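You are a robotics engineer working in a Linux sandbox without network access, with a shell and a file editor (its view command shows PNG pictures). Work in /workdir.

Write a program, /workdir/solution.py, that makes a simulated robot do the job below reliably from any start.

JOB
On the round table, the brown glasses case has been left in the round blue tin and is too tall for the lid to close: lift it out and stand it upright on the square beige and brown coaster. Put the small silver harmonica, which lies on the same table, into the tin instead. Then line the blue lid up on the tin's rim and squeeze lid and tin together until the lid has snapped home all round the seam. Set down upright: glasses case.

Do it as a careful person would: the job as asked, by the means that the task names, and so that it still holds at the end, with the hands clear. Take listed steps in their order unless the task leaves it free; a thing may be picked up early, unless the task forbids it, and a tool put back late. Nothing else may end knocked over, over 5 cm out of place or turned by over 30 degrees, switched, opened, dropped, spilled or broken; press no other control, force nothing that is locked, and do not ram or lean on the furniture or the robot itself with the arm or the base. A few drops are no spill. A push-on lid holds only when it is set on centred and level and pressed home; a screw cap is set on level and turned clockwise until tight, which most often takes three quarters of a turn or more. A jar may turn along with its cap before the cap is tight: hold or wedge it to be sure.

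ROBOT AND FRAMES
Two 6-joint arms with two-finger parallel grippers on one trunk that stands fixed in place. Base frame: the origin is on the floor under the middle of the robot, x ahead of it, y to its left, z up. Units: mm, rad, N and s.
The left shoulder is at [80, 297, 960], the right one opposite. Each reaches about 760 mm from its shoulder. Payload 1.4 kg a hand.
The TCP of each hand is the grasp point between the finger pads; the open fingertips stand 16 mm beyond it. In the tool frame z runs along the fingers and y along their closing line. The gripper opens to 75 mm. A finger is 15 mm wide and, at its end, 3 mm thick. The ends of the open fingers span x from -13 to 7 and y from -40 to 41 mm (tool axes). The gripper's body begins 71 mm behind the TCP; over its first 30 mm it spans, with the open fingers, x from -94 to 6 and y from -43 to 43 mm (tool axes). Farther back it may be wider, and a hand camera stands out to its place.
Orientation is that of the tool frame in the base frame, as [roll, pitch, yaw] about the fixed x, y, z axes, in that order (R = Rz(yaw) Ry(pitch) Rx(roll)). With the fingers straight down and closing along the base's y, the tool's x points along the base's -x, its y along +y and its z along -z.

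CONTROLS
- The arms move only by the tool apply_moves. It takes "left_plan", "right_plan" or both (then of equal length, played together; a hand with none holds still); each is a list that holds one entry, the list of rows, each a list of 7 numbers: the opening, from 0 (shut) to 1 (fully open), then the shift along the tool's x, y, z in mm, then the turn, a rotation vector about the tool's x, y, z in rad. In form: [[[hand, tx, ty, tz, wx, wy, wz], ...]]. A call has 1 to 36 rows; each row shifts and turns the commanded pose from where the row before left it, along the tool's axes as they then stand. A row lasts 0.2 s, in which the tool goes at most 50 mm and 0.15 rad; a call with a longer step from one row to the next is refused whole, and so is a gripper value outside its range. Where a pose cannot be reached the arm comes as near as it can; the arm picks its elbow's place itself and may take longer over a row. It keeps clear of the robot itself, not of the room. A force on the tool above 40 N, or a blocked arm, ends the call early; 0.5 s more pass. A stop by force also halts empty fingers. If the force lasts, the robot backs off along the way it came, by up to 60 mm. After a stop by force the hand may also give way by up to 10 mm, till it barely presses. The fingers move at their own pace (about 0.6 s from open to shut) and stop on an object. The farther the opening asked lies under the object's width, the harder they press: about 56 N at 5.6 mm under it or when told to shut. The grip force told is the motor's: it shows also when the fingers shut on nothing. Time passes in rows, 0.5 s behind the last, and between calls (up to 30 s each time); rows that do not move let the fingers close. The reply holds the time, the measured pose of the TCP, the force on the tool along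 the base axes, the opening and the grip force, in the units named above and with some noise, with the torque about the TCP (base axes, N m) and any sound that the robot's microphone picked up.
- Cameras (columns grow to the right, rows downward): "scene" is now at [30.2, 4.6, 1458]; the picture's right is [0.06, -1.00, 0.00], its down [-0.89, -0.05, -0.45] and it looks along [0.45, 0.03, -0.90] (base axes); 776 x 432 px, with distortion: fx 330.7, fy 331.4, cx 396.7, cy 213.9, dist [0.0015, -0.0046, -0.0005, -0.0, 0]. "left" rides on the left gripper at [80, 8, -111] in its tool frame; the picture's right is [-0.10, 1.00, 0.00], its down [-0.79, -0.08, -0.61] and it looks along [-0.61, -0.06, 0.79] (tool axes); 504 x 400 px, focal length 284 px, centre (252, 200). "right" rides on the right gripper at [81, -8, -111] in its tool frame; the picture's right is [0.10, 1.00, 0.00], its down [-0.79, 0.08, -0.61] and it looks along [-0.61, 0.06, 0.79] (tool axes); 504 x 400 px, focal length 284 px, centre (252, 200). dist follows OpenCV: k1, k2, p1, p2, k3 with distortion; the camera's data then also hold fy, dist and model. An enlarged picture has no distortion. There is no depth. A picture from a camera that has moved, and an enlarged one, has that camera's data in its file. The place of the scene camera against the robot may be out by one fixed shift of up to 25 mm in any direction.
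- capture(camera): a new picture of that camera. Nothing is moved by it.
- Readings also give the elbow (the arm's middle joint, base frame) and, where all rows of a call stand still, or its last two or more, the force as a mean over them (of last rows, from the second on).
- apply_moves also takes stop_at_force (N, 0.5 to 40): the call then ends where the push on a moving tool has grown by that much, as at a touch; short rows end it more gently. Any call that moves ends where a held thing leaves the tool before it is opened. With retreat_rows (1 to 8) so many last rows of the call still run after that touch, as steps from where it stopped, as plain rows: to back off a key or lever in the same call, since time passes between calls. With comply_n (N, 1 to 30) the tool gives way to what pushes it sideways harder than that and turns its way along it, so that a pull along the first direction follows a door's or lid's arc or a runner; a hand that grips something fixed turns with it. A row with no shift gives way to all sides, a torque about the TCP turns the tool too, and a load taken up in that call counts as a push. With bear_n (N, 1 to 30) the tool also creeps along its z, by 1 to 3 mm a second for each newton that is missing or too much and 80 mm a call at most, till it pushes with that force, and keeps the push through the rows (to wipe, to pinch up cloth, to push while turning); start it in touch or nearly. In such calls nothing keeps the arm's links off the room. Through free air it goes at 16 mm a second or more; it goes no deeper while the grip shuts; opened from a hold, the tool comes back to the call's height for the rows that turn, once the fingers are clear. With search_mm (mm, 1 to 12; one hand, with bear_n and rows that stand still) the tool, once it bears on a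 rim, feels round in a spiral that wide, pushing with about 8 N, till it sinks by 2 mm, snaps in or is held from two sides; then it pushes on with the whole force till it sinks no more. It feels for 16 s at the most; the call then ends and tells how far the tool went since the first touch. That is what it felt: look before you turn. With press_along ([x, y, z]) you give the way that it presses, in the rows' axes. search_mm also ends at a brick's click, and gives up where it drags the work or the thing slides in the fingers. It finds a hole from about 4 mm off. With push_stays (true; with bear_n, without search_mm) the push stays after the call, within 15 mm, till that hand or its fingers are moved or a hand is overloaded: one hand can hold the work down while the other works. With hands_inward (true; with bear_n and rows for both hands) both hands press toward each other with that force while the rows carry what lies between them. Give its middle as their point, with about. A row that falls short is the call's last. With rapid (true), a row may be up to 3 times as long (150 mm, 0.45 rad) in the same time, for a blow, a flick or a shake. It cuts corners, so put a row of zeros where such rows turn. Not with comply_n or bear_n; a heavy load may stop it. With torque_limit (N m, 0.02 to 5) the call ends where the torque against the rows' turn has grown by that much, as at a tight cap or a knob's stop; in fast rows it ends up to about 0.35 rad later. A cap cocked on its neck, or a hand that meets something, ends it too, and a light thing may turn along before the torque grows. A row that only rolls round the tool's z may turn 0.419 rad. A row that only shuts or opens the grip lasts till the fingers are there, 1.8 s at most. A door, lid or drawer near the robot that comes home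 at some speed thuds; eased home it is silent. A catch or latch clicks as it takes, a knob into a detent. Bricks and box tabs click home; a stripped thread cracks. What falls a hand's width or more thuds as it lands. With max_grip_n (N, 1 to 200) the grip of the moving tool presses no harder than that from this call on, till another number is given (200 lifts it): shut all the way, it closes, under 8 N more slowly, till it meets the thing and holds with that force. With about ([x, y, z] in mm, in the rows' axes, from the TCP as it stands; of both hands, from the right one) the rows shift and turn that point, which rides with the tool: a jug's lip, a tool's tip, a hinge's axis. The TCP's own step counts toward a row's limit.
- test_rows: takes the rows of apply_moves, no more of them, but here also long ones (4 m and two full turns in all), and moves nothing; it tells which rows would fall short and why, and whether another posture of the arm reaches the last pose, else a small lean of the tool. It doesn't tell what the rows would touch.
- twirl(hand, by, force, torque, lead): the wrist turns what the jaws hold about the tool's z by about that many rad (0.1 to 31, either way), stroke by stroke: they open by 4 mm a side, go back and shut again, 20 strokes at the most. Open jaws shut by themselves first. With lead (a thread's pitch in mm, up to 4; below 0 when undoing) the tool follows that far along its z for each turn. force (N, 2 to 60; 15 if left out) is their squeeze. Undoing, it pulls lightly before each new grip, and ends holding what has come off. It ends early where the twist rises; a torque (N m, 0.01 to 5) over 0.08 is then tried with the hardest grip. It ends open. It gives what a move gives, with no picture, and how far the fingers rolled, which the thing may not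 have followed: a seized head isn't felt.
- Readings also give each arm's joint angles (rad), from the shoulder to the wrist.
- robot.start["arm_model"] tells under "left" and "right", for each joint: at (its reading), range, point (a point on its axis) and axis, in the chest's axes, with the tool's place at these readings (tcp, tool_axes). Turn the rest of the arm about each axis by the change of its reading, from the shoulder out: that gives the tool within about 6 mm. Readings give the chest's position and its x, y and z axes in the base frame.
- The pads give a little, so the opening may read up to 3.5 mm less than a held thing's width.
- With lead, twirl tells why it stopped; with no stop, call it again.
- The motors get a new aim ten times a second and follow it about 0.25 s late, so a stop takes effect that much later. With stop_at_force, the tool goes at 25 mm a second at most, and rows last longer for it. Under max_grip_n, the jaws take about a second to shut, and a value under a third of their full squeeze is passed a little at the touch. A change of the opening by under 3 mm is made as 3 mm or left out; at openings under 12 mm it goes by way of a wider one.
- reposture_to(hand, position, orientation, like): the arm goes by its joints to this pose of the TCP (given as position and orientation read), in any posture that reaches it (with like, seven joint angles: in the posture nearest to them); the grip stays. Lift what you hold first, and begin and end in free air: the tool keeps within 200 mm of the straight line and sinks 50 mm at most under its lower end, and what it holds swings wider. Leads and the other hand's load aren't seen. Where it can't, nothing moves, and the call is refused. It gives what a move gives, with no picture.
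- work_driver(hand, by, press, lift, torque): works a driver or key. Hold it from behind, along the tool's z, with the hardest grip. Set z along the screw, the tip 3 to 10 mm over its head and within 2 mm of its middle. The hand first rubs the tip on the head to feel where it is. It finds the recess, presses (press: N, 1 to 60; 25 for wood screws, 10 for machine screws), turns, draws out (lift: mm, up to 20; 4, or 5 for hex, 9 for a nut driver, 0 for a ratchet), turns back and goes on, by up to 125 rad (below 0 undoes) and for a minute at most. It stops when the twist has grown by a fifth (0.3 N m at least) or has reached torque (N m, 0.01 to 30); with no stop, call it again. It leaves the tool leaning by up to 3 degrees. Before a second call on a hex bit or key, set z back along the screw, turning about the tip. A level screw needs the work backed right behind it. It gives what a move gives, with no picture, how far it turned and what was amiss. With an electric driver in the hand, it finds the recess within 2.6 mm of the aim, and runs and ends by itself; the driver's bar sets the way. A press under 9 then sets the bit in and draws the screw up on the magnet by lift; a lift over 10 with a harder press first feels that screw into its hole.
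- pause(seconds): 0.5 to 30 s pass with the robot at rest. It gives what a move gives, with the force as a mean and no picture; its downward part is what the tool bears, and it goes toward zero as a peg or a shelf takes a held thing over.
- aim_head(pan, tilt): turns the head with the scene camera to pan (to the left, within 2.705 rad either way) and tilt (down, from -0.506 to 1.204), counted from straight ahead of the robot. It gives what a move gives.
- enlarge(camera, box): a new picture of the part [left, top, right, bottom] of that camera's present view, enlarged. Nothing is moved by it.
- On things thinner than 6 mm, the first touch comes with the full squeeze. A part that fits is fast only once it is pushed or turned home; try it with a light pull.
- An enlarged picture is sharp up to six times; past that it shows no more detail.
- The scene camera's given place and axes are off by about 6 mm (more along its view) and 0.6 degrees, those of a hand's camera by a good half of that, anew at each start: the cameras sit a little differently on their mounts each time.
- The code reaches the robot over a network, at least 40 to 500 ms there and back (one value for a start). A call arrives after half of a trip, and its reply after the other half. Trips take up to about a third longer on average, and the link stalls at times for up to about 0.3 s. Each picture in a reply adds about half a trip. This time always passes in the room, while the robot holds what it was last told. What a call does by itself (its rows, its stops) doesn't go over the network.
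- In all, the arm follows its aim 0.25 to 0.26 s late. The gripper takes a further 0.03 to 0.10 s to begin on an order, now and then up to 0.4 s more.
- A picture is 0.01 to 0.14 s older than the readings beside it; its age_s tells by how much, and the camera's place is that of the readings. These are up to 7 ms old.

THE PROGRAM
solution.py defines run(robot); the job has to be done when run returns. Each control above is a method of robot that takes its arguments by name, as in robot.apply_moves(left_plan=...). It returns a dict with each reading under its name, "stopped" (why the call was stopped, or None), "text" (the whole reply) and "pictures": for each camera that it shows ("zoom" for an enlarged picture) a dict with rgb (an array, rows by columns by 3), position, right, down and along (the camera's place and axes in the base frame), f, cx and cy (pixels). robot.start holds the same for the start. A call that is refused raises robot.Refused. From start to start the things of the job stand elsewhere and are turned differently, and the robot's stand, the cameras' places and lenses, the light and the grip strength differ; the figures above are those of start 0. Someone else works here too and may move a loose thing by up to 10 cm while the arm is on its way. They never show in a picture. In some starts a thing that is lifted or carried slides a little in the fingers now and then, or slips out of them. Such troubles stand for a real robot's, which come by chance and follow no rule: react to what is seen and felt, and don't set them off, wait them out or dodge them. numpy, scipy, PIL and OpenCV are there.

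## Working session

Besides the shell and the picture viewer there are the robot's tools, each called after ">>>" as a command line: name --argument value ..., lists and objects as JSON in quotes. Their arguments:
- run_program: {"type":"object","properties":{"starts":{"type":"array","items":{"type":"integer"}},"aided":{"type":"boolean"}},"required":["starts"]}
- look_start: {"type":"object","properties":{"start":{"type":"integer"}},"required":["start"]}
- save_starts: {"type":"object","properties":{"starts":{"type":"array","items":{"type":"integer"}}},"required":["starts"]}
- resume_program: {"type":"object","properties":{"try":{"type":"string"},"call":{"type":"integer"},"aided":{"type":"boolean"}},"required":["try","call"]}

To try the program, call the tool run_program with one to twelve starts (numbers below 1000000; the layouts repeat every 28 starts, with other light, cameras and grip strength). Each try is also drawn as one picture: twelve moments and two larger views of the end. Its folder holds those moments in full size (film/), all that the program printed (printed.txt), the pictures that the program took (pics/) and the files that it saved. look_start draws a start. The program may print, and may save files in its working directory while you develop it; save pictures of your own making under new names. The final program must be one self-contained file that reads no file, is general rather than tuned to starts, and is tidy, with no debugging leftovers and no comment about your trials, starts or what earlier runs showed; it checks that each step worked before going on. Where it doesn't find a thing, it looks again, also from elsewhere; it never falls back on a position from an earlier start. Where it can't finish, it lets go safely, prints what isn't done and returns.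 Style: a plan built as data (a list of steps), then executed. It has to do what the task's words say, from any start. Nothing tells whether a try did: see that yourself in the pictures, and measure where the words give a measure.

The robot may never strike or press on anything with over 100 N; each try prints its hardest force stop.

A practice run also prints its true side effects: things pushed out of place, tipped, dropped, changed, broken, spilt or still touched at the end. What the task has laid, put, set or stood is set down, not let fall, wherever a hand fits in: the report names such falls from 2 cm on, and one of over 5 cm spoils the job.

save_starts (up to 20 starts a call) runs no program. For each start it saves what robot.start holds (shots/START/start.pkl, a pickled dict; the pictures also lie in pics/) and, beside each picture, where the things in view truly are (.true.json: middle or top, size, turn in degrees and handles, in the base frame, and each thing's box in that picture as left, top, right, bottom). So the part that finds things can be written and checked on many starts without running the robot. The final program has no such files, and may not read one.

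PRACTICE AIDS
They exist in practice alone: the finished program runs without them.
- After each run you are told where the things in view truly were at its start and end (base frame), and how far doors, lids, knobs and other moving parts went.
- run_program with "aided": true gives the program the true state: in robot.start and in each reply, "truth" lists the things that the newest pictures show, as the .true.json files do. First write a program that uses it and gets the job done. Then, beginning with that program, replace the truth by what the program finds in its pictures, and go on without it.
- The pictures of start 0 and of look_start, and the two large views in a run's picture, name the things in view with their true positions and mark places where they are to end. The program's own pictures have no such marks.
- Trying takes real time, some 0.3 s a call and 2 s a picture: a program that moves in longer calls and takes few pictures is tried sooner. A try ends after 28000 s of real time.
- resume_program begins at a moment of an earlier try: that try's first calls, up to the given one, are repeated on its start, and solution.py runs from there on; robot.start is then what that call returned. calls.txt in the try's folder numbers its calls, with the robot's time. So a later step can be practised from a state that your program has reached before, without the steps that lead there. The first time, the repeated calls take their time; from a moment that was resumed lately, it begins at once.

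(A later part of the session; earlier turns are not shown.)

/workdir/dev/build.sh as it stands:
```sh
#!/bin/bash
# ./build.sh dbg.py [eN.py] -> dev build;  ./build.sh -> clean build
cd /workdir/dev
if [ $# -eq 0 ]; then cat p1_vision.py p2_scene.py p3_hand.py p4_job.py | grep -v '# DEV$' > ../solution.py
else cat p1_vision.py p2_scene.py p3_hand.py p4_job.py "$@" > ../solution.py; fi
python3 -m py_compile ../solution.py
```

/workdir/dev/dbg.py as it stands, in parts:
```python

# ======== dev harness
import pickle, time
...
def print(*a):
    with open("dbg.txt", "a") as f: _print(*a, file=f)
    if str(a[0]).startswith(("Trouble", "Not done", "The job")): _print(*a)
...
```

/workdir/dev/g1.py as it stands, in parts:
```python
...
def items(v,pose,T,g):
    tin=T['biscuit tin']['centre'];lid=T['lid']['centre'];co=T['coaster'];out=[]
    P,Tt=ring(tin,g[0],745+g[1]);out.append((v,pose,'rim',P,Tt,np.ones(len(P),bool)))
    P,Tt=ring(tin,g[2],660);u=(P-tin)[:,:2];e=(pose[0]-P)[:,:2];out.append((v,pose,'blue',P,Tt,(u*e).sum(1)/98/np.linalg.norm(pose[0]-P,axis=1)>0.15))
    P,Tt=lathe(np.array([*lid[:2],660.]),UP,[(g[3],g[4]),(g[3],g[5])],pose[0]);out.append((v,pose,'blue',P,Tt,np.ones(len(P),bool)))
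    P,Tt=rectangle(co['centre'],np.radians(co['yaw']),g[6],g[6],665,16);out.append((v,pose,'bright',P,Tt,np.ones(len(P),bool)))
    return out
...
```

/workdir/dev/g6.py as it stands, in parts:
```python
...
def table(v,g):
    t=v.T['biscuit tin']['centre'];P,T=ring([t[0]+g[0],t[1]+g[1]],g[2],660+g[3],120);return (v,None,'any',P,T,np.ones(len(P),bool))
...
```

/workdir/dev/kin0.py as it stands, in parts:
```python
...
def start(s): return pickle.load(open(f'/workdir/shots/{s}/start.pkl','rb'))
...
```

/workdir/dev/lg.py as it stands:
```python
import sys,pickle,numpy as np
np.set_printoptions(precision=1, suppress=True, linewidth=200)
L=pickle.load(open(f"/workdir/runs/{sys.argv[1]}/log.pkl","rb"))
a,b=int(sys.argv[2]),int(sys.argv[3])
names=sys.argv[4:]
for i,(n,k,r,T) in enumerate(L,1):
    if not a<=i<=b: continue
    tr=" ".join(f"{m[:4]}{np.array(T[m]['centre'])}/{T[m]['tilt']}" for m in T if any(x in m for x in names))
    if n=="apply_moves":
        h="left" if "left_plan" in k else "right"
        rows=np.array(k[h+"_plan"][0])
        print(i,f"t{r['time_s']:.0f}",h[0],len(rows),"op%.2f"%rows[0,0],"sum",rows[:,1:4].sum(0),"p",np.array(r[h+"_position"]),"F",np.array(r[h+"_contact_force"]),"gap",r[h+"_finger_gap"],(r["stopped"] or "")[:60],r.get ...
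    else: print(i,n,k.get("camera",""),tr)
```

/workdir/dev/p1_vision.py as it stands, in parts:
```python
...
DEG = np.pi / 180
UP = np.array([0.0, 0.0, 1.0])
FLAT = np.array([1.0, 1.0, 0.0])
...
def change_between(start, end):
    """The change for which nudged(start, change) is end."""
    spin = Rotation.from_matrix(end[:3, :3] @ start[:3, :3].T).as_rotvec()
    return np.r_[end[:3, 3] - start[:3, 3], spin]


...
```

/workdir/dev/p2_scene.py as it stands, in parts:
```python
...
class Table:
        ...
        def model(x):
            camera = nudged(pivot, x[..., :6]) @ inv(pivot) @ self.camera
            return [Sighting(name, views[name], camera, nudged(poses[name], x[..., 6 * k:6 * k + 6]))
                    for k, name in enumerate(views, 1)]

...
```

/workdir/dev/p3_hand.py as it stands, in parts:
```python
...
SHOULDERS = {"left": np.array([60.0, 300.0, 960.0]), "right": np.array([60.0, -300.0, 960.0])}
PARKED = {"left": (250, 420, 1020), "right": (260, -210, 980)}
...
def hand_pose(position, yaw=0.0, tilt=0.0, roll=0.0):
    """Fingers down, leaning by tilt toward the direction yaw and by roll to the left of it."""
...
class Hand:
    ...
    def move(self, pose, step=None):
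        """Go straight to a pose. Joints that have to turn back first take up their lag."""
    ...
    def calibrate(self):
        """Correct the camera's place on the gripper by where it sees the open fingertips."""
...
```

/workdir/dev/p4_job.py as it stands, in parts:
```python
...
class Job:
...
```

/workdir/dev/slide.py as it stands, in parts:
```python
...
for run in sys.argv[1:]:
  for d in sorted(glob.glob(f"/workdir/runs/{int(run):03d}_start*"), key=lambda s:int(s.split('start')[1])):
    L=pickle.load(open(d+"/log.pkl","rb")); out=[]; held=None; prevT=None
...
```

```bash
cd /workdir/dev; cat > ../solution.py <<'E'
import numpy as np
def run(robot):
    np.set_printoptions(precision=1, suppress=True)
    for k in range(10):
        r = robot.apply_moves(left_plan=[[[0,0,0,-7,0,0,0],[0,0,0,-7,0,0,0]]])
        r2 = robot.capture(camera="left")
        t = [t for t in r2["truth"] if t["name"]=="glasses case"]
        print(r["time_s"], r["left_position"], r["left_finger_gap"], r["left_grasp_force"], r["left_contact_force"], t and (t[0]["centre"], t[0]["tilt"]), r["stopped"])
E
python3 lg.py 014_start12 22 36 harm; grep -n "look#[4-9] \|gripped" ../runs/014_start12/dbg.txt | head; grep -B3 -A1 "Trouble" ../runs/013_start5/dbg.txt ../runs/013_start6/dbg.txt ../runs/014_start11/dbg.txt | cut -c1-200
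```

```text
22 capture right harm[590. -28. 670.]/0
23 t42 r 7 op0.77 sum [26.4  9.9 27.2] p [588.6 -28.2 695.6] F [-1.3 -0.1  2. ] gap 58.1   harm[590. -28. 670.]/0
24 capture right harm[590. -28. 670.]/0
25 t45 r 4 op0.77 sum [-4.1 -1.5  3.6] p [588.6 -26.2 693.4] F [ 1.8 -0.7  2.1] gap 58.1   harm[590. -28. 670.]/0
26 capture right harm[590. -28. 670.]/0
27 t47 r 4 op0.77 sum [-3.8 -0.9  2.7] p [588.8 -25.9 693.3] F [ 2.3 -1.5  1.6] gap 58.1   harm[590. -28. 670.]/0
28 t49 r 5 op0.77 sum [-3.  -1.   3.6] p [588.5 -25.5 693.2] F [-1.6 -4.8  4.7] gap 58.1   harm[590. -28. 670.]/0
29 t51 r 5 op0.77 sum [-1.4  2.   2.8] p [588.1 -25.  693.3] F [-3.9 -4.4  5.2] gap 58.1   harm[590. -28. 670.]/0
30 capture right harm[590. -28. 670.]/0
31 t54 r 2 op0.00 sum [0. 0. 0.] p [592.5 -12.2 699.6] F [-4.7 -3.1  4.2] gap 27.3   harm[601. -17. 673.]/13
32 t56 r 9 op0.00 sum [-68.8 -40.1 -71.7] p [585.5 -14.9 776.1] F [ 0.6 -0.3 -2.1] gap 27.3   harm[593. -20. 747.]/11
33 t59 r 10 op0.00 sum [-13.4 -17.2 -12.8] p [594.2 -11.5 801.4] F [ 8.1  2.3 -4. ] gap 27.3   harm[602. -16. 772.]/13
34 t64 r 22 op0.00 sum [-13.7 189.4 -26.2] p [420.1  89.4 797.3] F [ 2.6  2.5 -3. ] gap 27.3   harm[431.  76. 767.]/2
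35 capture right harm[431.  76. 767.]/2
36 t68 r 7 op0.00 sum [39.1  2.4 28.6] p [413.7  91.1 761.7] F [-0.1 -1.4  0.9] gap 27.3   harm[425.  77. 733.]/3
9: look#4 r [601.6 -24.3 734.9  93.7  39.8 -12.6] err [15.2  3.2  4.2 -2.5  3.   0.9] lid27/28 tab13/14 coa36/36 cas6/6 har36/36 tin36/41
10: look#5 r [604.1 -27.6 700.3  93.9  39.8 -14.5] err [15.5  0.6  4.7 -2.7  2.9  0.8] lid16/17 tab5/5 coa22/25 cas4/6 har36/36 tin29/42
11: look#6 r [604.8 -27.7 698.1  92.1  40.2 -14.5] err [16.2 -1.5  4.7 -2.7  2.9  0.6] lid18/18 tab6/6 coa22/26 cas2/3 har36/36 tin27/41
12: look#7 r [605.  -28.7 698.4  91.2  39.6 -14.4] err [16.9 -3.7  5.1 -2.8  3.1  0.7] lid17/17 tab6/6 coa23/27 cas1/3 har36/36 tin25/40
13:    gripped gap 27.3 grip change [ 8.1  0.  -1.9  0.   0.2  0. ]
14: look#8 r [440.7  83.3 797.8  21.3  40.3  -1.9] err [20.6 -6.1  0.5 -4.4  2.8  1. ] lid23/23 tab10/10 coa13/13 cas23/25 tin57/57
15: look#9 r [435.1  84.5 763.3  20.1  39.8  -0.9] err [21.4 -6.6  1.6 -4.4  2.6  1.2] lid25/26 tab8/9 coa14/14 cas11/19 tin42/45
23:    gripped gap 43.3 grip change [ 3.8  0.   0.9 -0.   0.3 -0. ]
34:    gripped gap 27.3 grip change [-3.5  0.   1.4  0.  -0.2  0. ]
45:    gripped gap 19.9 grip change [-1.6  0.   0.  -0.  -0.8  0. ]
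../runs/013_start5/dbg.txt- look#4 r [653.6 -30.5 760.5  60.4  50.1  -6.1] err [-3.2 -4.2 23.3  2.1 -0.5 -2.9] coa32/40 har35/36 lid9/9 cas6/9 tin40/45 tab11/15
../runs/013_start5/dbg.txt- look#5 r [658.6 -24.1 727.   60.4  49.5 -10.4] err [-7.5 -6.4 22.7  1.5 -0.4 -2.9] coa29/30 har34/36 lid5/5 cas3/6 tin15/29 tab16/16
../runs/013_start5/dbg.txt- look#6 r [640.4 -25.2 680.1  60.8  51.1  -6.4] err [-15.4  -3.3  25.9   4.9  -0.6  -1.2] coa10/16 har4/24 lid7/18 tin17/20 tab5/18
../runs/013_start5/dbg.txt:Trouble: the harmonica is not where it was
../runs/013_start5/dbg.txt-SURVEY#7 tin [485.9 271.5 677.1] lid [ -40.5 -209.9    0. ] 0 coa [ 134.7 -110.3    0. ] -0 cas [1.1 1.  4. ] 91 har [ 194.2 -263.3    0. ] 58 missing []
--
../runs/013_start6/dbg.txt-PICK case left cost 38 gap 74.0 [441.8 243.7 740.8 -88.8  25.    0. ] off [ 3.4 -0.  59. ] goal [0. 0. 5.] 180 strain [342.5   1.4]
../runs/013_start6/dbg.txt- look#12 l [439.1 245.2 821.3 -88.7  25.3   2.1] err [12.4  9.3 17.2  0.7  0.6 -3.2] lid26/28 coa15/16 tin43/44 cas38/38 tab23/30 har2/2
../runs/013_start6/dbg.txt- look#13 l [443.4 240.8 743.  -89.6  25.4   0.4] err [12.9  9.6 18.2  0.4  0.5 -3.2] tin37/37 tab4/5 cas17/44
../runs/013_start6/dbg.txt:Trouble: the case is not where it was
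../runs/013_start6/dbg.txt-SURVEY#14 tin [441.  239.3 677.8] lid [ -37.8 -210.3    0. ] -0 coa [ 136.3 -108.4    0. ] 1 cas [0.9 1.  4. ] 91 har [ -54.7 -154.3   17. ] 20 missing []
--
../runs/014_start11/dbg.txt-Next: bring the harmonica within reach of the hand at the tin
../runs/014_start11/dbg.txt-PICK harmonica left cost 111 gap 58.0 [566.9  -7.2 683.1 -23.7  40.   -0. ] off [15.1 -0.  19.1] goal [ 0.  58.  17.5] 180 strain [457.5   0.1]
../runs/014_start11/dbg.txt- look#4 l [577.7  -5.8 760.4 -22.2  40.7  -1.6] err [ 2.7  1.  -6.6  2.4  3.1  5. ] har3/28 tab14/14
../runs/014_start11/dbg.txt:Trouble: the harmonica is not where it was
../runs/014_start11/dbg.txt-SURVEY#5 tin [375.2 274.7 664. ] lid [ -41.5 -209.6    0. ] 0 coa [ 134.3 -110.7    0. ] -0 cas [0.8 0.6 4. ] 90 har [ 182.6 -228.2    0. ] 155 missing []
--
../runs/014_start11/dbg.txt-Next: stand the glasses case on the coaster
../runs/014_start11/dbg.txt-PICK case left cost 18 gap 74.0 [476.  156.  727.  -91.2   0.   -0. ] off [ 0.  0. 58.] goal [0. 0. 5.] 90 strain [439.7   1.2]
../runs/014_start11/dbg.txt- look#16 l [476.4 158.6 814.9 -90.1   0.3   0.2] err [-7.   4.4  2.6  2.6  2.3  4.6] tab19/23 lid42/42 har33/36 cas0/48 coa25/25 tin19/19
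../runs/014_start11/dbg.txt:Trouble: the case is not where it was
../runs/014_start11/dbg.txt-SURVEY#17 tin [375.2 274.7 664. ] lid [ -41.5 -209.5    0. ] 0 coa [ 134.3 -110.7    0. ] -0 cas [0.8 0.4 4. ] 90 har [ -39.4 -158.2   17. ] -1 missing []
```

>>> resume_program --try "013_start2" --call 93 --aided true

```text
start 2: the program ran to its end; ended at 144 s after 20 calls; force stops 0; side effects: specs case is still touched; picture: runs/015_start2/film.png
truly, at the start (base frame, mm): glasses case middle [380.0, 280.0, 709.0], turned 90.0 degrees; coaster middle [515.0, 170.0, 662.0], turned 90.0 degrees; harmonica middle [595.0, 17.0, 670.0], turned 73.0 degrees; biscuit tin top [380.0, 280.0, 664.0], turned 90.0 degrees; biscuit tin middle [380.0, 280.0, 702.0], turned 90.0 degrees; controller piano seventh b key middle [360.0, 578.0, 758.0], slid to -0.0 (shut 0.0, open 10.0); controller piano seventh a key middle [335.0, 576.0, 758.0], slid to -0.0 (shut 0.0, open 10.0); controller piano seventh g key middle [310.0, 574.0, 758.0], slid to -0.0 (shut 0.0, open 10.0); controller piano eighth c key middle [380.0, 589.0, 758.0], slid to -0.0 (shut 0.0, open 10.0); controller piano seventh f key middle [284.0, 571.0, 758.0], slid to -0.0 (shut 0.0, open 10.0); controller piano seventh e key middle [265.0, 571.0, 758.0], slid to -0.0 (shut 0.0, open 10.0); controller piano seventh a sharp key middle [346.0, 612.0, 770.0], slid to -0.0 (shut 0.0, open 10.0); controller piano seventh g sharp key middle [319.0, 610.0, 770.0], slid to -0.0 (shut 0.0, open 10.0); lid middle [340.0, 70.0, 677.0], turned 90.0 degrees; stand magnifier middle [570.0, 310.0, 733.0], turned 82.0 degrees; controller piano sixth b key middle [195.0, 564.0, 758.0], slid to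 -0.0 (shut 0.0, open 10.0)
truly, at the end (base frame, mm): glasses case middle [370.0, 276.0, 801.0], turned 90.0 degrees; coaster middle [515.0, 170.0, 662.0], turned 90.0 degrees; harmonica middle [323.0, 133.0, 688.0], turned 19.0 degrees; biscuit tin top [380.0, 280.0, 664.0], turned 90.0 degrees; biscuit tin middle [380.0, 280.0, 702.0], turned 90.0 degrees; lid middle [340.0, 70.0, 677.0], turned 90.0 degrees; stand magnifier middle [570.0, 310.0, 733.0], turned 82.0 degrees; tissue middle [655.0, 197.0, 740.0], its own corners [[637.0, 140.0, 687.0], [652.0, 246.0, 684.0], [706.0, 239.0, 773.0], [627.0, 174.0, 799.0]], 32% lying open; controller piano seventh a key middle [335.0, 576.0, 758.0], slid to -0.0 (shut 0.0, open 10.0); controller piano seventh b key middle [360.0, 578.0, 758.0], slid to -0.0 (shut 0.0, open 10.0); controller piano seventh g key middle [310.0, 574.0, 758.0], slid to -0.0 (shut 0.0, open 10.0); controller piano seventh f key middle [284.0, 571.0, 758.0], slid to -0.0 (shut 0.0, open 10.0); controller piano eighth c key middle [380.0, 589.0, 758.0], slid to -0.0 (shut 0.0, open 10.0); tissue box middle [649.0, 192.0, 697.0], turned 88.0 degrees; controller piano seventh c key middle [214.0, 567.0, 758.0], slid to -0.0 (shut 0.0, open 10.0); controller piano sixth b key middle [195.0, 564.0, 758.0], slid to -0.0 (shut 0.0, open 10.0)
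truly, parts that move: controller piano seventh b key slides from 0 (shut) to 10 (open) mm: -0 at the start, -0 to -0 on the way, -0 at the end; controller piano seventh a key slides from 0 (shut) to 10 (open) mm: -0 at the start, -0 to -0 on the way, -0 at the end; controller piano seventh g key slides from 0 (shut) to 10 (open) mm: -0 at the start, -0 to -0 on the way, -0 at the end; controller piano eighth c key slides from 0 (shut) to 10 (open) mm: -0 at the start, -0 to -0 on the way, -0 at the end; controller piano seventh f key slides from 0 (shut) to 10 (open) mm: -0 at the start, -0 to -0 on the way, -0 at the end; controller piano seventh e key slides from 0 (shut) to 10 (open) mm: -0 at the start, -0 to -0 on the way, -0 at the end; controller piano seventh a sharp key slides from 0 (shut) to 10 (open) mm: -0 at the start, -0 to -0 on the way, -0 at the end; controller piano seventh g sharp key slides from 0 (shut) to 10 (open) mm: -0 at the start, -0 to -0 on the way, -0 at the end
134.8 [374.8, 273.4, 727.8] 43.5 54.5 [0.4, -0.2, -4.0] ([374.0, 278.0, 715.0], 1) None
135.9 [374.2, 273.6, 741.7] 43.5 55.3 [1.0, 1.1, -3.2] ([374.0, 278.0, 729.0], 1) None
136.9 [373.0, 273.3, 756.5] 43.9 54.5 [0.2, 1.8, -3.1] ([373.0, 278.0, 709.0], 0) None
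138.0 [372.9, 273.2, 769.0] 43.5 54.7 [-0.3, 0.4, -3.6] ([372.0, 277.0, 722.0], 0) None
139.0 [372.8, 272.5, 783.5] 43.5 55.4 [0.0, 0.3, -2.8] ([372.0, 277.0, 736.0], 0) None
140.1 [372.6, 272.9, 796.6] 43.5 54.8 [-0.1, 1.4, -3.7] ([372.0, 277.0, 749.0], 0) None
141.1 [372.6, 273.0, 810.7] 43.2 54.3 [0.8, 0.3, -2.7] ([371.0, 277.0, 759.0], 1) None
142.2 [372.4, 272.8, 824.6] 43.2 54.0 [-0.5, 0.9, -3.5] ([371.0, 276.0, 773.0], 1) None
143.2 [372.1, 272.8, 839.1] 43.2 53.7 [-0.7, 1.1, -4.0] ([370.0, 276.0, 788.0], 1) None
144.3 [371.9, 272.4, 852.5] 43.2 54.6 [-0.5, 0.5, -3.0] ([370.0, 276.0, 801.0], 1) None
```

```bash
cd /workdir/dev
python3 - <<'E'
import cv2,numpy as np
fs=["013_start6/o13","013_start5/o05","013_start5/o06","014_start11/o15","014_start12/o07","014_start15/o05"]
ims=[cv2.resize(cv2.imread(f"/workdir/runs/{f}.png"),(504,400)) for f in fs]
cv2.imwrite("/workdir/pics/v.png",np.vstack([np.hstack(ims[:3]),np.hstack(ims[3:])]))
E
python3 - <<'E'
import sys,glob,pickle,numpy as np
from scipy.spatial.transform import Rotation as R
np.set_printoptions(precision=0, suppress=True, linewidth=200)
def fk(model,ang):
    link=np.eye(4); pts=[]
    for p,a,q in zip(np.array(model["point"]),np.array(model["axis"]),np.array(ang)-model["at"]):
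        pts.append(link[:3,:3]@p+link[:3,3])
        T=np.eye(4); T[:3,:3]=R.from_rotvec(a*q).as_matrix(); T[:3,3]=p-T[:3,:3]@p; link=link@T
    return np.array(pts)+[0,0,960]
ok=[]
for d in sorted(glob.glob("/workdir/runs/01[234]_start*")):
    L=pickle.load(open(d+"/log.pkl","rb")); S=pickle.load(open(d+"/start.pkl","rb"))
    for i,(n,k,r,T) in enumerate(L,1):
        if n!="apply_moves": continue
        h="left" if "left_plan" in k else "right"
        P=fk(S["arm_model"][h],r[h+"_joint angles"])
        bad=any("body" in str(v) for x,v in r.items() if "out of reach" in x)
        if bad and i%3==0: print(d[-8:],i,h,"elbow",P[3],"wrist",P[4],P[5],"j0",r[h+"_joint angles"][0])
        elif not bad and abs(P[4][1])<200: ok.append((P[4][0],P[4][1],P[4][2],h=="left",r[h+"_joint angles"][0]*100))
ok=np.array(ok); print(ok[np.argsort(ok[:,0])][:60:4])
E
```

```text
Traceback (most recent call last):
  File "<stdin>", line 12, in <module>
FileNotFoundError: [Errno 2] No such file or directory: '/workdir/runs/012_start0/start.pkl'
```

View /workdir/pics/v.png

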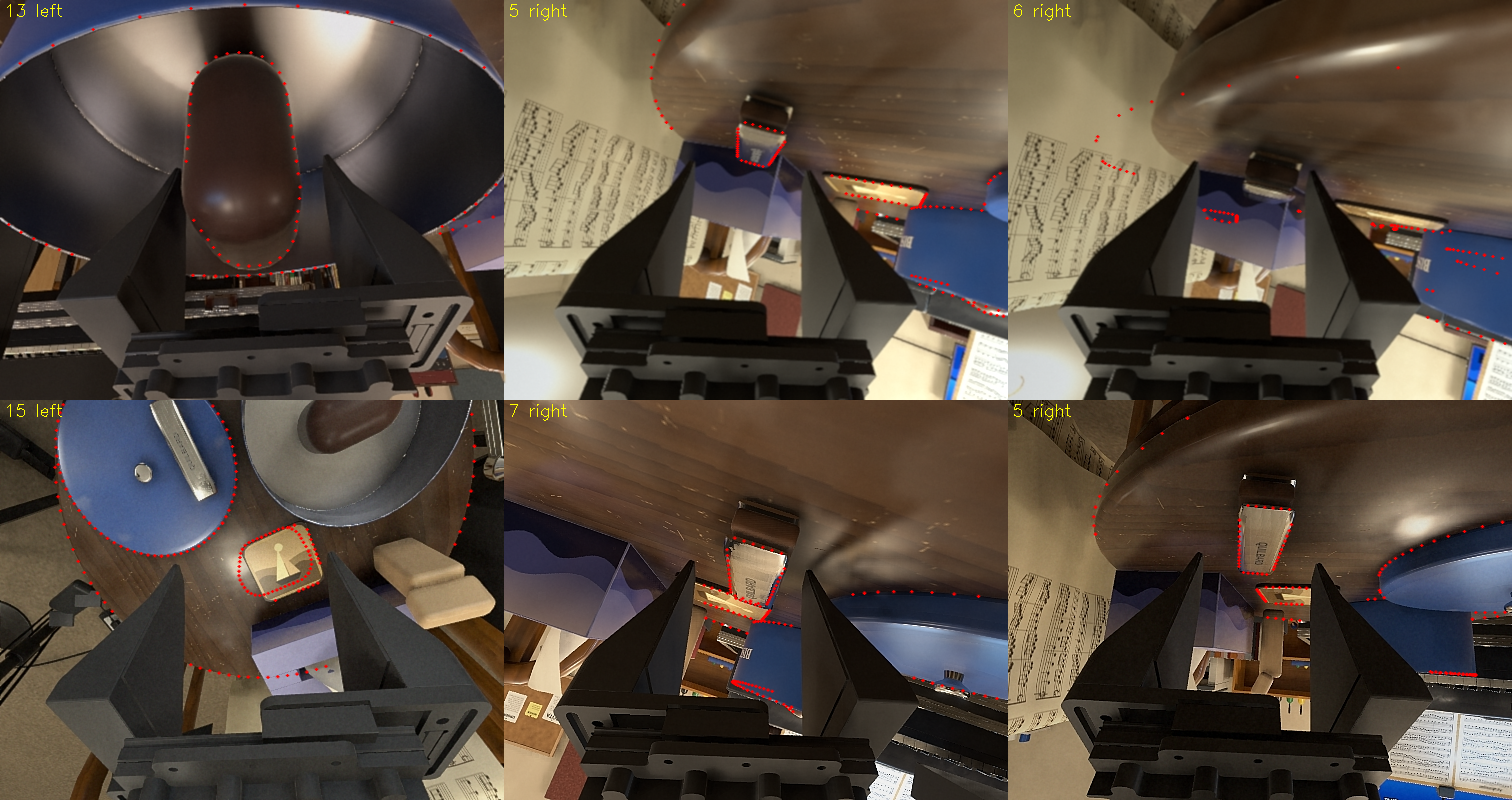

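```bash
cd /workdir/dev; python3 lg.py 013_start5 18 52 harm | cut -c1-150 | grep -v enlarge; grep "look#\(8\|9\|10\|11\|12\) " ../runs/013_start5/dbg.txt
cat > fk.py <<'E'
import sys,glob,pickle,numpy as np
from scipy.spatial.transform import Rotation as R
np.set_printoptions(precision=0, suppress=True, linewidth=200)
def fk(model,ang):
    link=np.eye(4); pts=[]
    for p,a,q in zip(np.array(model["point"]),np.array(model["axis"]),np.array(ang)-model["at"]):
        pts.append(link[:3,:3]@p+link[:3,3])
        T=np.eye(4); T[:3,:3]=R.from_rotvec(a*q).as_matrix(); T[:3,3]=p-T[:3,:3]@p; link=link@T
    return np.array(pts)+[0,0,960]
if __name__=="__main__":
  ok=[]
  for d in sorted(glob.glob("/workdir/runs/01[34]_start*")):
    L=pickle.load(open(d+"/log.pkl","rb")); S=pickle.load(open(d+"/start.pkl","rb"))
    for i,(n,k,r,T) in enumerate(L,1):
        if n!="apply_moves": continue
        h="left" if "left_plan" in k else "right"
        P=fk(S["arm_model"][h],r[h+"_joint angles"])
        bad=any("body" in str(v) for x,v in r.items() if "out of reach" in x)
        if bad and i%3==0: print(d[-8:],i,h,"elbow",P[3],"wrist",P[4],P[5],"j0",r[h+"_joint angles"][0])
        elif not bad and abs(P[4][1])<200: ok.append((P[4][0],P[4][1],P[4][2],h=="left",r[h+"_joint angles"][0]*100))
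  ok=np.array(ok); print(ok[np.argsort(ok[:,0])][:60:6])
E
python3 fk.py
```

```text
19 capture right harm[677.  17. 670.]/0
20 t30 r 14 op1.00 sum [ 137.8 -121.9  -61.1] p [ 267.8 -208.8  988.2] F [-0.7  1.8 -0.6] gap 75.0   harm[677.  17. 670.]/0
21 t38 r 27 op0.77 sum [-266.   -30.3  386. ] p [656.8 -26.3 737.2] F [2.3 2.2 2.5] gap 58.0   harm[677.  17. 670.]/0
22 capture right harm[677.  17. 670.]/0
23 t41 r 7 op0.77 sum [15.8 -0.9 28.7] p [666.3 -23.9 704.3] F [3.4 0.7 1.9] gap 58.0   harm[677.  17. 670.]/0
24 t43 r 6 op0.77 sum [-11.2   0.1  -0.7] p [666.1 -17.7 704.3] F [ 9.7  3.5 -3.9] gap 58.0   harm[677.  17. 670.]/0
25 capture right harm[677.  17. 670.]/0
26 t46 r 6 op0.77 sum [16.2  4.7 21.6] p [665.9 -14.6 685.1] F [ 1.8  0.7 -1.1] gap 58.0   harm[677.  17. 670.]/0
27 t48 r 6 op0.77 sum [ 5.8 -5.4  6.1] p [689.8  -7.6 733.3] F [-1.6 -3.6 12.5] gap 58.2   harm[677.  17. 670.]/0
28 t51 r 22 op0.77 sum [67.1 38.7 31.7] p [655.8 -21.9 654.2] F [-4.  -5.4  9.3] gap 58.0   harm[677.  17. 670.]/0
29 capture right harm[677.  17. 670.]/0
30 t54 r 6 op0.77 sum [-66.6 -21.8 -54.9] p [646.6 -21.8 694.9] F [ 4.8  2.3 -3.4] gap 58.0   harm[676.  17. 670.]/0
31 t57 r 13 op0.77 sum [-21.5 -14.4 -18.5] p [654.2 -23.1 723.6] F [ 1.1  0.3 -1.7] gap 58.0   harm[676.  17. 670.]/0
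32 t63 r 26 op0.77 sum [ 258.8   36.  -393. ] p [ 260.4 -209.8  981.9] F [0.4 0.  0.2] gap 58.0   harm[676.  17. 670.]/0
39 t74 r 28 op0.77 sum [-288.    -7.3  392.3] p [681.  -16.1 748.6] F [-1.6  0.   2.4] gap 58.0   harm[676.  17. 670.]/0
40 capture right harm[676.  17. 670.]/0
41 t78 r 8 op0.77 sum [17.4 16.2  9.5] p [668.4 -20.5 720.6] F [-11.2  -4.4   3.9] gap 58.0   harm[676.  17. 670.]/0
42 t80 r 7 op0.77 sum [16.7 15.1 15.6] p [658.5 -18.5 691.1] F [-7.4 -3.8  2.7] gap 58.0   harm[676.  17. 670.]/0
43 t83 r 10 op0.77 sum [-27.7 -20.  -13.4] p [666.6 -16.4 706.5] F [ 3.1  1.3 -1.4] gap 58.0   harm[676.  17. 670.]/0
44 capture right harm[676.  17. 670.]/0
45 t86 r 7 op0.77 sum [32.6 25.2 26.4] p [661.7 -11.4 677.9] F [-5.2 -2.9  2.9] gap 58.0   harm[676.  17. 670.]/0
46 t88 r 5 op0.77 sum [ -7.2 -13.2  -8. ] p [664.5 -14.5 679.7] F [ 3.   2.  -2.5] gap 58.0   harm[676.  17. 670.]/0
47 capture right harm[676.  17. 670.]/0
48 t90 r 2 op0.00 sum [0. 0. 0.] p [665.3 -13.9 680.1] F [4.7 2.2 1.4] gap 28.3   harm[678.  17. 671.]/3
49 t92 r 7 op0.00 sum [-51.3 -19.3 -45.5] p [660.9 -16.4 740. ] F [12.1  4.7 -5.1] gap 28.3   harm[673.  15. 728.]/2
50 t94 r 8 op0.00 sum [-12.2  -5.   -3.2] p [662.2 -14.3 749.5] F [ 5.5  1.9 -4.4] gap 28.3   harm[676.  15. 739.]/3
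51 t99 r 18 op0.00 sum [  41.2  241.1 -118.8] p [422.  129.  763.5] F [-3.5 -9.9  1.3] gap 28.3   harm[454. 138. 753.]/17
52 capture right harm[454. 138. 753.]/17
 look#8 r [674.9 -22.1 771.6  57.   51.2 -14.1] err [-6.1 -6.  23.   2.1  0.3 -3.1] coa40/40 har34/36 cas2/2 tin28/36 tab10/13
 look#9 r [663.1 -22.8 732.   58.4  49.8 -15.5] err [-3.5 -6.4 25.5  1.8 -0.1 -3.2] coa39/40 har32/36 cas3/5 tin18/26 tab14/14
 look#10 r [660.1 -21.1 704.9  58.2  50.4 -14.9] err [-4.4 -6.6 25.2  2.  -0.1 -3.3] coa18/24 har36/36 lid2/2 tin21/26 tab13/14
 look#11 r [423.  127.3 786.6   0.8  54.8   3.4] err [ 1.  -1.7 23.1  4.9 -2.2 -2.8] coa23/33 lid33/33 cas13/16 tin39/40 tab12/15
 look#12 r [410.8 120.2 764.9  -0.2  51.   -0.5] err [-0.4 -2.  20.8  4.7 -2.6 -2.9] coa12/15 lid38/40 cas10/14 tin36/43 tab15/18
3_start2 42 right elbow [ 149. -112. 1145.] wrist [234.  66. 988.] [264. 129. 942.] j0 1.127
_start11 42 left elbow [ 147.  212. 1203.] wrist [208. 149. 966.] [261.  96. 928.] j0 0.792
_start11 63 left elbow [ 152.  204. 1199.] wrist [209. 146. 960.] [260.  92. 921.] j0 0.803
_start11 66 left elbow [ 151.  205. 1199.] wrist [209. 145. 961.] [260.  91. 922.] j0 0.806
_start14 33 right elbow [ 158. -129. 1156.] wrist [256.  42. 999.] [288.  99. 946.] j0 1.051
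_start14 36 right elbow [ 158. -129. 1156.] wrist [255.  41. 998.] [288.  98. 946.] j0 1.051
_start14 48 right elbow [ 166. -113. 1138.] wrist [254.  41. 958.] [287.  99. 908.] j0 1.054
_start14 51 right elbow [ 164. -119. 1144.] wrist [254.  38. 968.] [287.  95. 916.] j0 1.049
[[203. 151. 933.   1.  81.]
 [208. 149. 966.   1.  80.]
 [208. 149. 966.   1.  80.]
 [238.  69. 938.   0. 112.]
 [241.  71. 997.   0. 112.]
 [249.  12. 934.   0. 102.]
 [251.  15. 992.   0. 102.]
 [253.  40. 942.   0. 105.]
 [256.  42. 996.   0. 105.]
 [268. 106. 902.   1.  75.]]
```

```bash
cd /workdir/dev; python3 - <<'E'
import pickle,numpy as np
np.set_printoptions(precision=3, suppress=True, linewidth=200)
L=pickle.load(open("/workdir/runs/013_start5/log.pkl","rb"))
for i in (21,23,24,26,27,28,39,41,42,43,45,46):
    n,k,r,T=L[i-1]
    print(i,r["right_joint angles"],r["right_orientation"],np.array(k["right_plan"][0])[:,4:].sum(0),[v for x,v in r.items() if "out of" in x], r["right_moment"])
E
```

```text
21 [0.349, 1.424, 0.0, 0.642, 0.347, 1.098, -0.628] [-2.969, 0.831, -1.904] [-0.318 -0.866 -1.037] [] [-0.05, 0.06, -0.05]
23 [0.36, 1.559, 0.0, 0.504, 0.325, 1.14, -0.656] [-2.881, 0.815, -1.84] [ 0.051  0.007 -0.052] [] [0.0, 0.11, 0.0]
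24 [0.37, 1.564, 0.0, 0.497, 0.314, 1.15, -0.653] [-2.864, 0.817, -1.826] [ 0.008 -0.011 -0.006] [] [0.0, 0.01, 0.06]
26 [0.374, 1.707, 0.0, 0.281, 0.389, 1.143, -0.648] [-2.875, 0.822, -1.829] [-0.011 -0.011  0.01 ] ['row 5 (row 5: the arm is stretched; short by 6.0 mm and 0.0 rad)'] [-0.11, 0.05, 0.03]
27 [0.363, 1.663, 0.0, 0.248, 0.347, 1.121, -0.63] [-2.758, 0.906, -1.743] [ 0.019 -0.001  0.006] [] [0.0, 0.42, 0.19]
28 [0.37, 1.754, 0.0, 0.288, 0.37, 1.15, -0.623] [-2.935, 0.801, -1.899] [-0.063  0.125  0.04 ] ['row 14 (row 14: the arm is stretched; short by 4.0 mm and 0.017 rad)'] [0.18, 0.08, 0.16]
39 [0.382, 1.442, 0.0, 0.609, 0.25, 1.223, -0.644] [-2.738, 0.822, -1.781] [-0.179 -0.946 -1.046] [] [0.0, -0.05, -0.07]
41 [0.387, 1.415, 0.0, 0.77, 0.129, 1.237, -0.672] [-2.723, 0.795, -1.756] [ 0.009  0.004 -0.034] [] [0.02, 0.05, -0.02]
42 [0.396, 1.473, 0.0, 0.752, 0.12, 1.236, -0.672] [-2.763, 0.778, -1.775] [-0.022  0.009  0.01 ] [] [-0.05, 0.03, 0.02]
43 [0.394, 1.457, 0.0, 0.74, 0.119, 1.236, -0.67] [-2.728, 0.796, -1.754] [ 0.037 -0.037 -0.011] [] [-0.01, -0.01, 0.02]
45 [0.403, 1.539, 0.0, 0.686, 0.096, 1.234, -0.658] [-2.744, 0.8, -1.763] [-0.031  0.013  0.012] [] [-0.08, 0.04, 0.03]
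46 [0.396, 1.538, 0.0, 0.689, 0.086, 1.229, -0.66] [-2.737, 0.807, -1.759] [ 0.02  -0.014 -0.006] [] [-0.03, -0.01, -0.03]
```

```bash
cd /workdir/dev; cat > e7.py <<'E'

def run(robot):
    job = Job(robot)
    for h in job.hands: h.move(hand_pose(PARKED[h.side]))
    first = True
    for h, sg in ((job.right, 1), (job.left, -1)):
        h.reply = job.right.reply
        for tilt, yawf in ((0, 1), (35, 1), (35, 0), (35, 1.7)):
            for z in (700, 800):
                out = []
                for b in (20, 30, 40, 45, 50, 55, 60, 65):
                    d = np.array([np.cos(b * DEG), sg * np.sin(b * DEG), 0])
                    rs = np.arange(500, 159, -10)
                    P = [h.reading] + [hand_pose(SHOULDERS[h.side] * FLAT + r * d + z * UP, sg * min(b * yawf, 100) * DEG, tilt * DEG) for r in rs]
                    rows = [[1.0, *map(float, change_between(np.eye(4), inv(a) @ c))] for a, c in zip(P, P[1:])]
                    r = robot.test_rows(**{h.side + "_plan": [rows]})
                    if first and "body" in r["text"]: print(r["text"][-900:], list(r)); first = False
                    m = re.findall(r"rows? (\d+)[^;\n]*body", r["text"])
                    out.append(f"{b}:{rs[int(m[0]) - 1] if m else '-'}")
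                print(h.side, tilt, yawf, z, *out)
E
./build.sh e7.py; sed -i '/# DEV$/d' ../solution.py
```

```text
(no output)
```

>>> resume_program --try "013_start2" --call 0

```text
refused: call: 1 to 202 in that try
```

>>> resume_program --try "013_start2" --call 1

```text
start 2: the program crashed; ended at 2 s after 0 calls; force stops 0; side effects: none; picture: runs/016_start2/film.png
truly, at the start (base frame, mm): glasses case middle [380.0, 280.0, 709.0], turned 90.0 degrees; coaster middle [515.0, 170.0, 662.0], turned 90.0 degrees; harmonica middle [595.0, 17.0, 670.0], turned 73.0 degrees; biscuit tin top [380.0, 280.0, 664.0], turned 90.0 degrees; biscuit tin middle [380.0, 280.0, 702.0], turned 90.0 degrees; controller piano seventh b key middle [360.0, 578.0, 758.0], slid to -0.0 (shut 0.0, open 10.0); controller piano seventh a key middle [335.0, 576.0, 758.0], slid to -0.0 (shut 0.0, open 10.0); controller piano seventh g key middle [310.0, 574.0, 758.0], slid to -0.0 (shut 0.0, open 10.0); controller piano eighth c key middle [380.0, 589.0, 758.0], slid to -0.0 (shut 0.0, open 10.0); controller piano seventh f key middle [284.0, 571.0, 758.0], slid to -0.0 (shut 0.0, open 10.0); controller piano seventh e key middle [265.0, 571.0, 758.0], slid to -0.0 (shut 0.0, open 10.0); controller piano seventh a sharp key middle [346.0, 612.0, 770.0], slid to -0.0 (shut 0.0, open 10.0); controller piano seventh g sharp key middle [319.0, 610.0, 770.0], slid to -0.0 (shut 0.0, open 10.0); lid middle [340.0, 70.0, 677.0], turned 90.0 degrees; stand magnifier middle [570.0, 310.0, 733.0], turned 82.0 degrees; controller piano sixth b key middle [195.0, 564.0, 758.0], slid to -0.0 (shut 0.0, open 10.0)
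truly, at the end (base frame, mm): glasses case middle [380.0, 280.0, 709.0], turned 90.0 degrees; coaster middle [515.0, 170.0, 662.0], turned 90.0 degrees; harmonica middle [595.0, 17.0, 670.0], turned 73.0 degrees; biscuit tin top [380.0, 280.0, 664.0], turned 90.0 degrees; biscuit tin middle [380.0, 280.0, 702.0], turned 90.0 degrees; lid middle [340.0, 70.0, 677.0], turned 90.0 degrees; controller piano seventh d key middle [240.0, 569.0, 758.0], slid to -0.0 (shut 0.0, open 10.0); controller piano seventh c key middle [214.0, 567.0, 758.0], slid to -0.0 (shut 0.0, open 10.0); controller piano seventh e key middle [265.0, 571.0, 758.0], slid to -0.0 (shut 0.0, open 10.0); controller piano sixth b key middle [195.0, 564.0, 758.0], slid to -0.0 (shut 0.0, open 10.0); controller piano seventh f key middle [284.0, 571.0, 758.0], slid to -0.0 (shut 0.0, open 10.0); controller piano sixth a key middle [170.0, 562.0, 758.0], slid to -0.0 (shut 0.0, open 10.0); controller piano seventh g key middle [310.0, 574.0, 758.0], slid to -0.0 (shut 0.0, open 10.0); controller piano seventh c sharp key middle [223.0, 601.0, 770.0], slid to -0.0 (shut 0.0, open 10.0); controller piano seventh d sharp key middle [251.0, 604.0, 770.0], slid to -0.0 (shut 0.0, open 10.0); controller piano seventh f sharp key middle [293.0, 608.0, 770.0], slid to -0.0 (shut 0.0, open 10.0)
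truly, parts that move: controller piano seventh b key slides from 0 (shut) to 10 (open) mm: -0 at the start, -0 to -0 on the way, -0 at the end; controller piano seventh a key slides from 0 (shut) to 10 (open) mm: -0 at the start, -0 to -0 on the way, -0 at the end; controller piano seventh g key slides from 0 (shut) to 10 (open) mm: -0 at the start, -0 to -0 on the way, -0 at the end; controller piano eighth c key slides from 0 (shut) to 10 (open) mm: -0 at the start, -0 to -0 on the way, -0 at the end; controller piano seventh f key slides from 0 (shut) to 10 (open) mm: -0 at the start, -0 to -0 on the way, -0 at the end; controller piano seventh e key slides from 0 (shut) to 10 (open) mm: -0 at the start, -0 to -0 on the way, -0 at the end; controller piano seventh a sharp key slides from 0 (shut) to 10 (open) mm: -0 at the start, -0 to -0 on the way, -0 at the end; controller piano seventh g sharp key slides from 0 (shut) to 10 (open) mm: -0 at the start, -0 to -0 on the way, -0 at the end
Traceback (most recent call last):
  File "solution.py", line 1172, in run
    job = Job(robot)
  File "solution.py", line 965, in __init__
    self.table = Table(robot)
                 ~~~~~^^^^^^^
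  File "solution.py", line 433, in __init__
    self.lens = robot.start["pictures"]["scene"]
                ~~~~~~~~~~~~~~~~~~~~~~~^^^^^^^^^
KeyError: 'scene'
```

>>> run_program --starts '[2]' --aided true

```text
start 2: the program ran to its end; ended at 12 s after 130 calls; force stops 0; side effects: none; picture: runs/017_start2/film.png
truly, at the start (base frame, mm): glasses case middle [380.0, 280.0, 709.0], turned 90.0 degrees; coaster middle [515.0, 170.0, 662.0], turned 90.0 degrees; harmonica middle [595.0, 17.0, 670.0], turned 73.0 degrees; biscuit tin top [380.0, 280.0, 664.0], turned 90.0 degrees; biscuit tin middle [380.0, 280.0, 702.0], turned 90.0 degrees; controller piano seventh b key middle [360.0, 578.0, 758.0], slid to -0.0 (shut 0.0, open 10.0); controller piano seventh a key middle [335.0, 576.0, 758.0], slid to -0.0 (shut 0.0, open 10.0); controller piano seventh g key middle [310.0, 574.0, 758.0], slid to -0.0 (shut 0.0, open 10.0); controller piano eighth c key middle [380.0, 589.0, 758.0], slid to -0.0 (shut 0.0, open 10.0); controller piano seventh f key middle [284.0, 571.0, 758.0], slid to -0.0 (shut 0.0, open 10.0); controller piano seventh e key middle [265.0, 571.0, 758.0], slid to -0.0 (shut 0.0, open 10.0); controller piano seventh a sharp key middle [346.0, 612.0, 770.0], slid to -0.0 (shut 0.0, open 10.0); controller piano seventh g sharp key middle [319.0, 610.0, 770.0], slid to -0.0 (shut 0.0, open 10.0); lid middle [340.0, 70.0, 677.0], turned 90.0 degrees; stand magnifier middle [570.0, 310.0, 733.0], turned 82.0 degrees; controller piano sixth b key middle [195.0, 564.0, 758.0], slid to -0.0 (shut 0.0, open 10.0)
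truly, at the end (base frame, mm): glasses case middle [380.0, 280.0, 709.0], turned 90.0 degrees; coaster middle [515.0, 170.0, 662.0], turned 90.0 degrees; harmonica middle [595.0, 17.0, 670.0], turned 73.0 degrees; biscuit tin middle [380.0, 280.0, 702.0], turned 90.0 degrees; mixer power switch middle [454.0, -296.0, 888.0], turned to 46.0 degrees (shut 0.0, open 46.0); mixer mute button middle [501.0, -309.0, 896.0], slid to -0.0 (shut 0.0, open 3.0); mixer gain knob middle [425.0, -413.0, 896.0], turned to 108.0 degrees (shut 0.0, open 270.0); mixer mic plug middle [455.0, -432.0, 945.0], turned 60.0 degrees; controller piano seventh d key middle [240.0, 569.0, 758.0], slid to -0.0 (shut 0.0, open 10.0); controller piano seventh c key middle [214.0, 567.0, 758.0], slid to -0.0 (shut 0.0, open 10.0); controller piano seventh e key middle [265.0, 571.0, 758.0], slid to -0.0 (shut 0.0, open 10.0); controller piano sixth b key middle [195.0, 564.0, 758.0], slid to -0.0 (shut 0.0, open 10.0); controller piano seventh f key middle [284.0, 571.0, 758.0], slid to -0.0 (shut 0.0, open 10.0); controller piano sixth a key middle [170.0, 562.0, 758.0], slid to -0.0 (shut 0.0, open 10.0); controller piano seventh g key middle [310.0, 574.0, 758.0], slid to -0.0 (shut 0.0, open 10.0); controller piano seventh c sharp key middle [223.0, 601.0, 770.0], slid to -0.0 (shut 0.0, open 10.0)
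truly, parts that move: controller piano seventh b key slides from 0 (shut) to 10 (open) mm: -0 at the start, -0 to -0 on the way, -0 at the end; controller piano seventh a key slides from 0 (shut) to 10 (open) mm: -0 at the start, -0 to -0 on the way, -0 at the end; controller piano seventh g key slides from 0 (shut) to 10 (open) mm: -0 at the start, -0 to -0 on the way, -0 at the end; controller piano eighth c key slides from 0 (shut) to 10 (open) mm: -0 at the start, -0 to -0 on the way, -0 at the end; controller piano seventh f key slides from 0 (shut) to 10 (open) mm: -0 at the start, -0 to -0 on the way, -0 at the end; controller piano seventh e key slides from 0 (shut) to 10 (open) mm: -0 at the start, -0 to -0 on the way, -0 at the end; controller piano seventh a sharp key slides from 0 (shut) to 10 (open) mm: -0 at the start, -0 to -0 on the way, -0 at the end; controller piano seventh g sharp key slides from 0 (shut) to 10 (open) mm: -0 at the start, -0 to -0 on the way, -0 at the end
right 0 1 700 20:- 30:- 40:- 45:- 50:- 55:- 60:- 65:-
right 0 1 800 20:- 30:- 40:- 45:- 50:- 55:- 60:- 65:-
right hand would fall short: row 31, 32, 33, 34, 35 (row 31: the arm would meet the robot's body; short by 7.0 mm and 0.0 rad; no clear posture reaches the last pose from here) ['stopped', 'text', 'right hand would fall short', 'truth', 'pictures']
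right 35 1 700 20:200 30:210 40:230 45:240 50:260 55:290 60:320 65:380
right 35 1 800 20:260 30:270 40:290 45:300 50:310 55:330 60:360 65:430
right 35 0 700 20:200 30:220 40:250 45:280 50:310 55:350 60:500 65:500
right 35 0 800 20:270 30:300 40:340 45:360 50:400 55:450 60:500 65:500
right 35 1.7 700 20:- 30:190 40:210 45:230 50:260 55:300 60:350 65:420
right 35 1.7 800 20:240 30:230 40:230 45:240 50:260 55:290 60:320 65:390
left 0 1 700 20:- 30:- 40:- 45:- 50:- 55:- 60:- 65:-
left 0 1 800 20:- 30:- 40:- 45:- 50:- 55:- 60:- 65:-
left 35 1 700 20:200 30:210 40:230 45:240 50:260 55:280 60:320 65:370
left 35 1 800 20:260 30:270 40:280 45:300 50:310 55:330 60:- 65:-
left 35 0 700 20:200 30:220 40:250 45:280 50:310 55:350 60:500 65:500
left 35 0 800 20:270 30:290 40:330 45:360 50:- 55:- 60:- 65:-
left 35 1.7 700 20:- 30:190 40:200 45:220 50:250 55:290 60:340 65:410
left 35 1.7 800 20:240 30:230 40:230 45:240 50:260 55:280 60:320 65:-
```

```bash
cd /workdir/dev
mkdir -p data; cat > mkdata.py <<'E'
import sys,glob,pickle,os,copy,tempfile,numpy as np
from multiprocessing import Pool
def one(d):
    L=pickle.load(open(d+"/log.pkl","rb")); S=pickle.load(open(d+"/start.pkl","rb"))
    src=open(d+"/solution.py").read().split("# ======== dev harness")[0]
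    G={}; exec(compile(src,"sol","exec"),G)
    class R:
        start=S; n=0
        class Refused(Exception): pass
        def __getattr__(s,name):
            def call(**k):
                n,_,r,T=L[s.n]; assert n==name,(d,s.n,n,name); s.n+=1; return r
            return call
    rob=R(); recs=[]
    H,J=G["Hand"],G["Job"]
    H.debug=lambda *a,**k:None; G["print"]=lambda *a:None
    def rep(job,missing):
        t=job.table
        pics=[]; k=rob.n-1
        while L[k][0]=="enlarge": pics.insert(0,L[k][2]["pictures"]["zoom"]); k-=1
        recs.append(dict(kind="survey",call=rob.n,poses=dict(t.poses),camera=t.camera,pics=pics,overview=t.overview.rgb,truth=L[rob.n-1][3],lens=t.lens))
    J.report=rep
    look=H.look
    def l(h,target=None):
        if not h.calibrated and h.opening==1: h.calibrate()
        rec=dict(kind="look",call=rob.n+1,target=target,hand={k:copy.copy(v) for k,v in h.__dict__.items() if k not in("robot","table")},poses=dict(h.table.poses),camera=h.table.camera,pic=L[rob.n][2]["pictures"][h.side],truth=L[rob.n][3],survey=max(i for i,r in enumerate(recs) if r["kind"]=="survey"))
        rec["hand"]["reply"]={k:v for k,v in h.reply.items() if k not in("pictures","truth")}
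        recs.append(rec); rec["result"]="trouble"
        rec["result"]=look(h,target); rec["error"]=h.error
        return rec["result"]
    H.look=l
    try: G["run"](rob)
    except Exception as e: print(d,"stopped",repr(e)[:100])
    pickle.dump(recs,open("data/"+d.split("/")[-1]+".pkl","wb")); return d[-12:],len(recs),rob.n==len(L)
if __name__=="__main__":
    ds=[d for run in sys.argv[1:] for d in sorted(glob.glob(f"/workdir/runs/{int(run):03d}_start*"))]
    with Pool(os.cpu_count()) as p: print(p.map(one,ds,1))
E
nproc; export OMP_NUM_THREADS=1 OPENBLAS_NUM_THREADS=1; time python3 mkdata.py 13 14
```

```text
2
[('s/013_start2', 42, True), ('s/013_start3', 28, True), ('s/013_start4', 28, True), ('s/013_start5', 32, True), ('s/013_start6', 32, True), ('s/013_start7', 28, True), ('/014_start10', 29, True), ('/014_start11', 41, True), ('/014_start12', 28, True), ('/014_start13', 27, True), ('/014_start14', 31, True), ('/014_start15', 32, True), ('s/014_start8', 28, True), ('s/014_start9', 28, True)]
real	1m24.260s
user	2m42.097s
sys	0m4.041s
```

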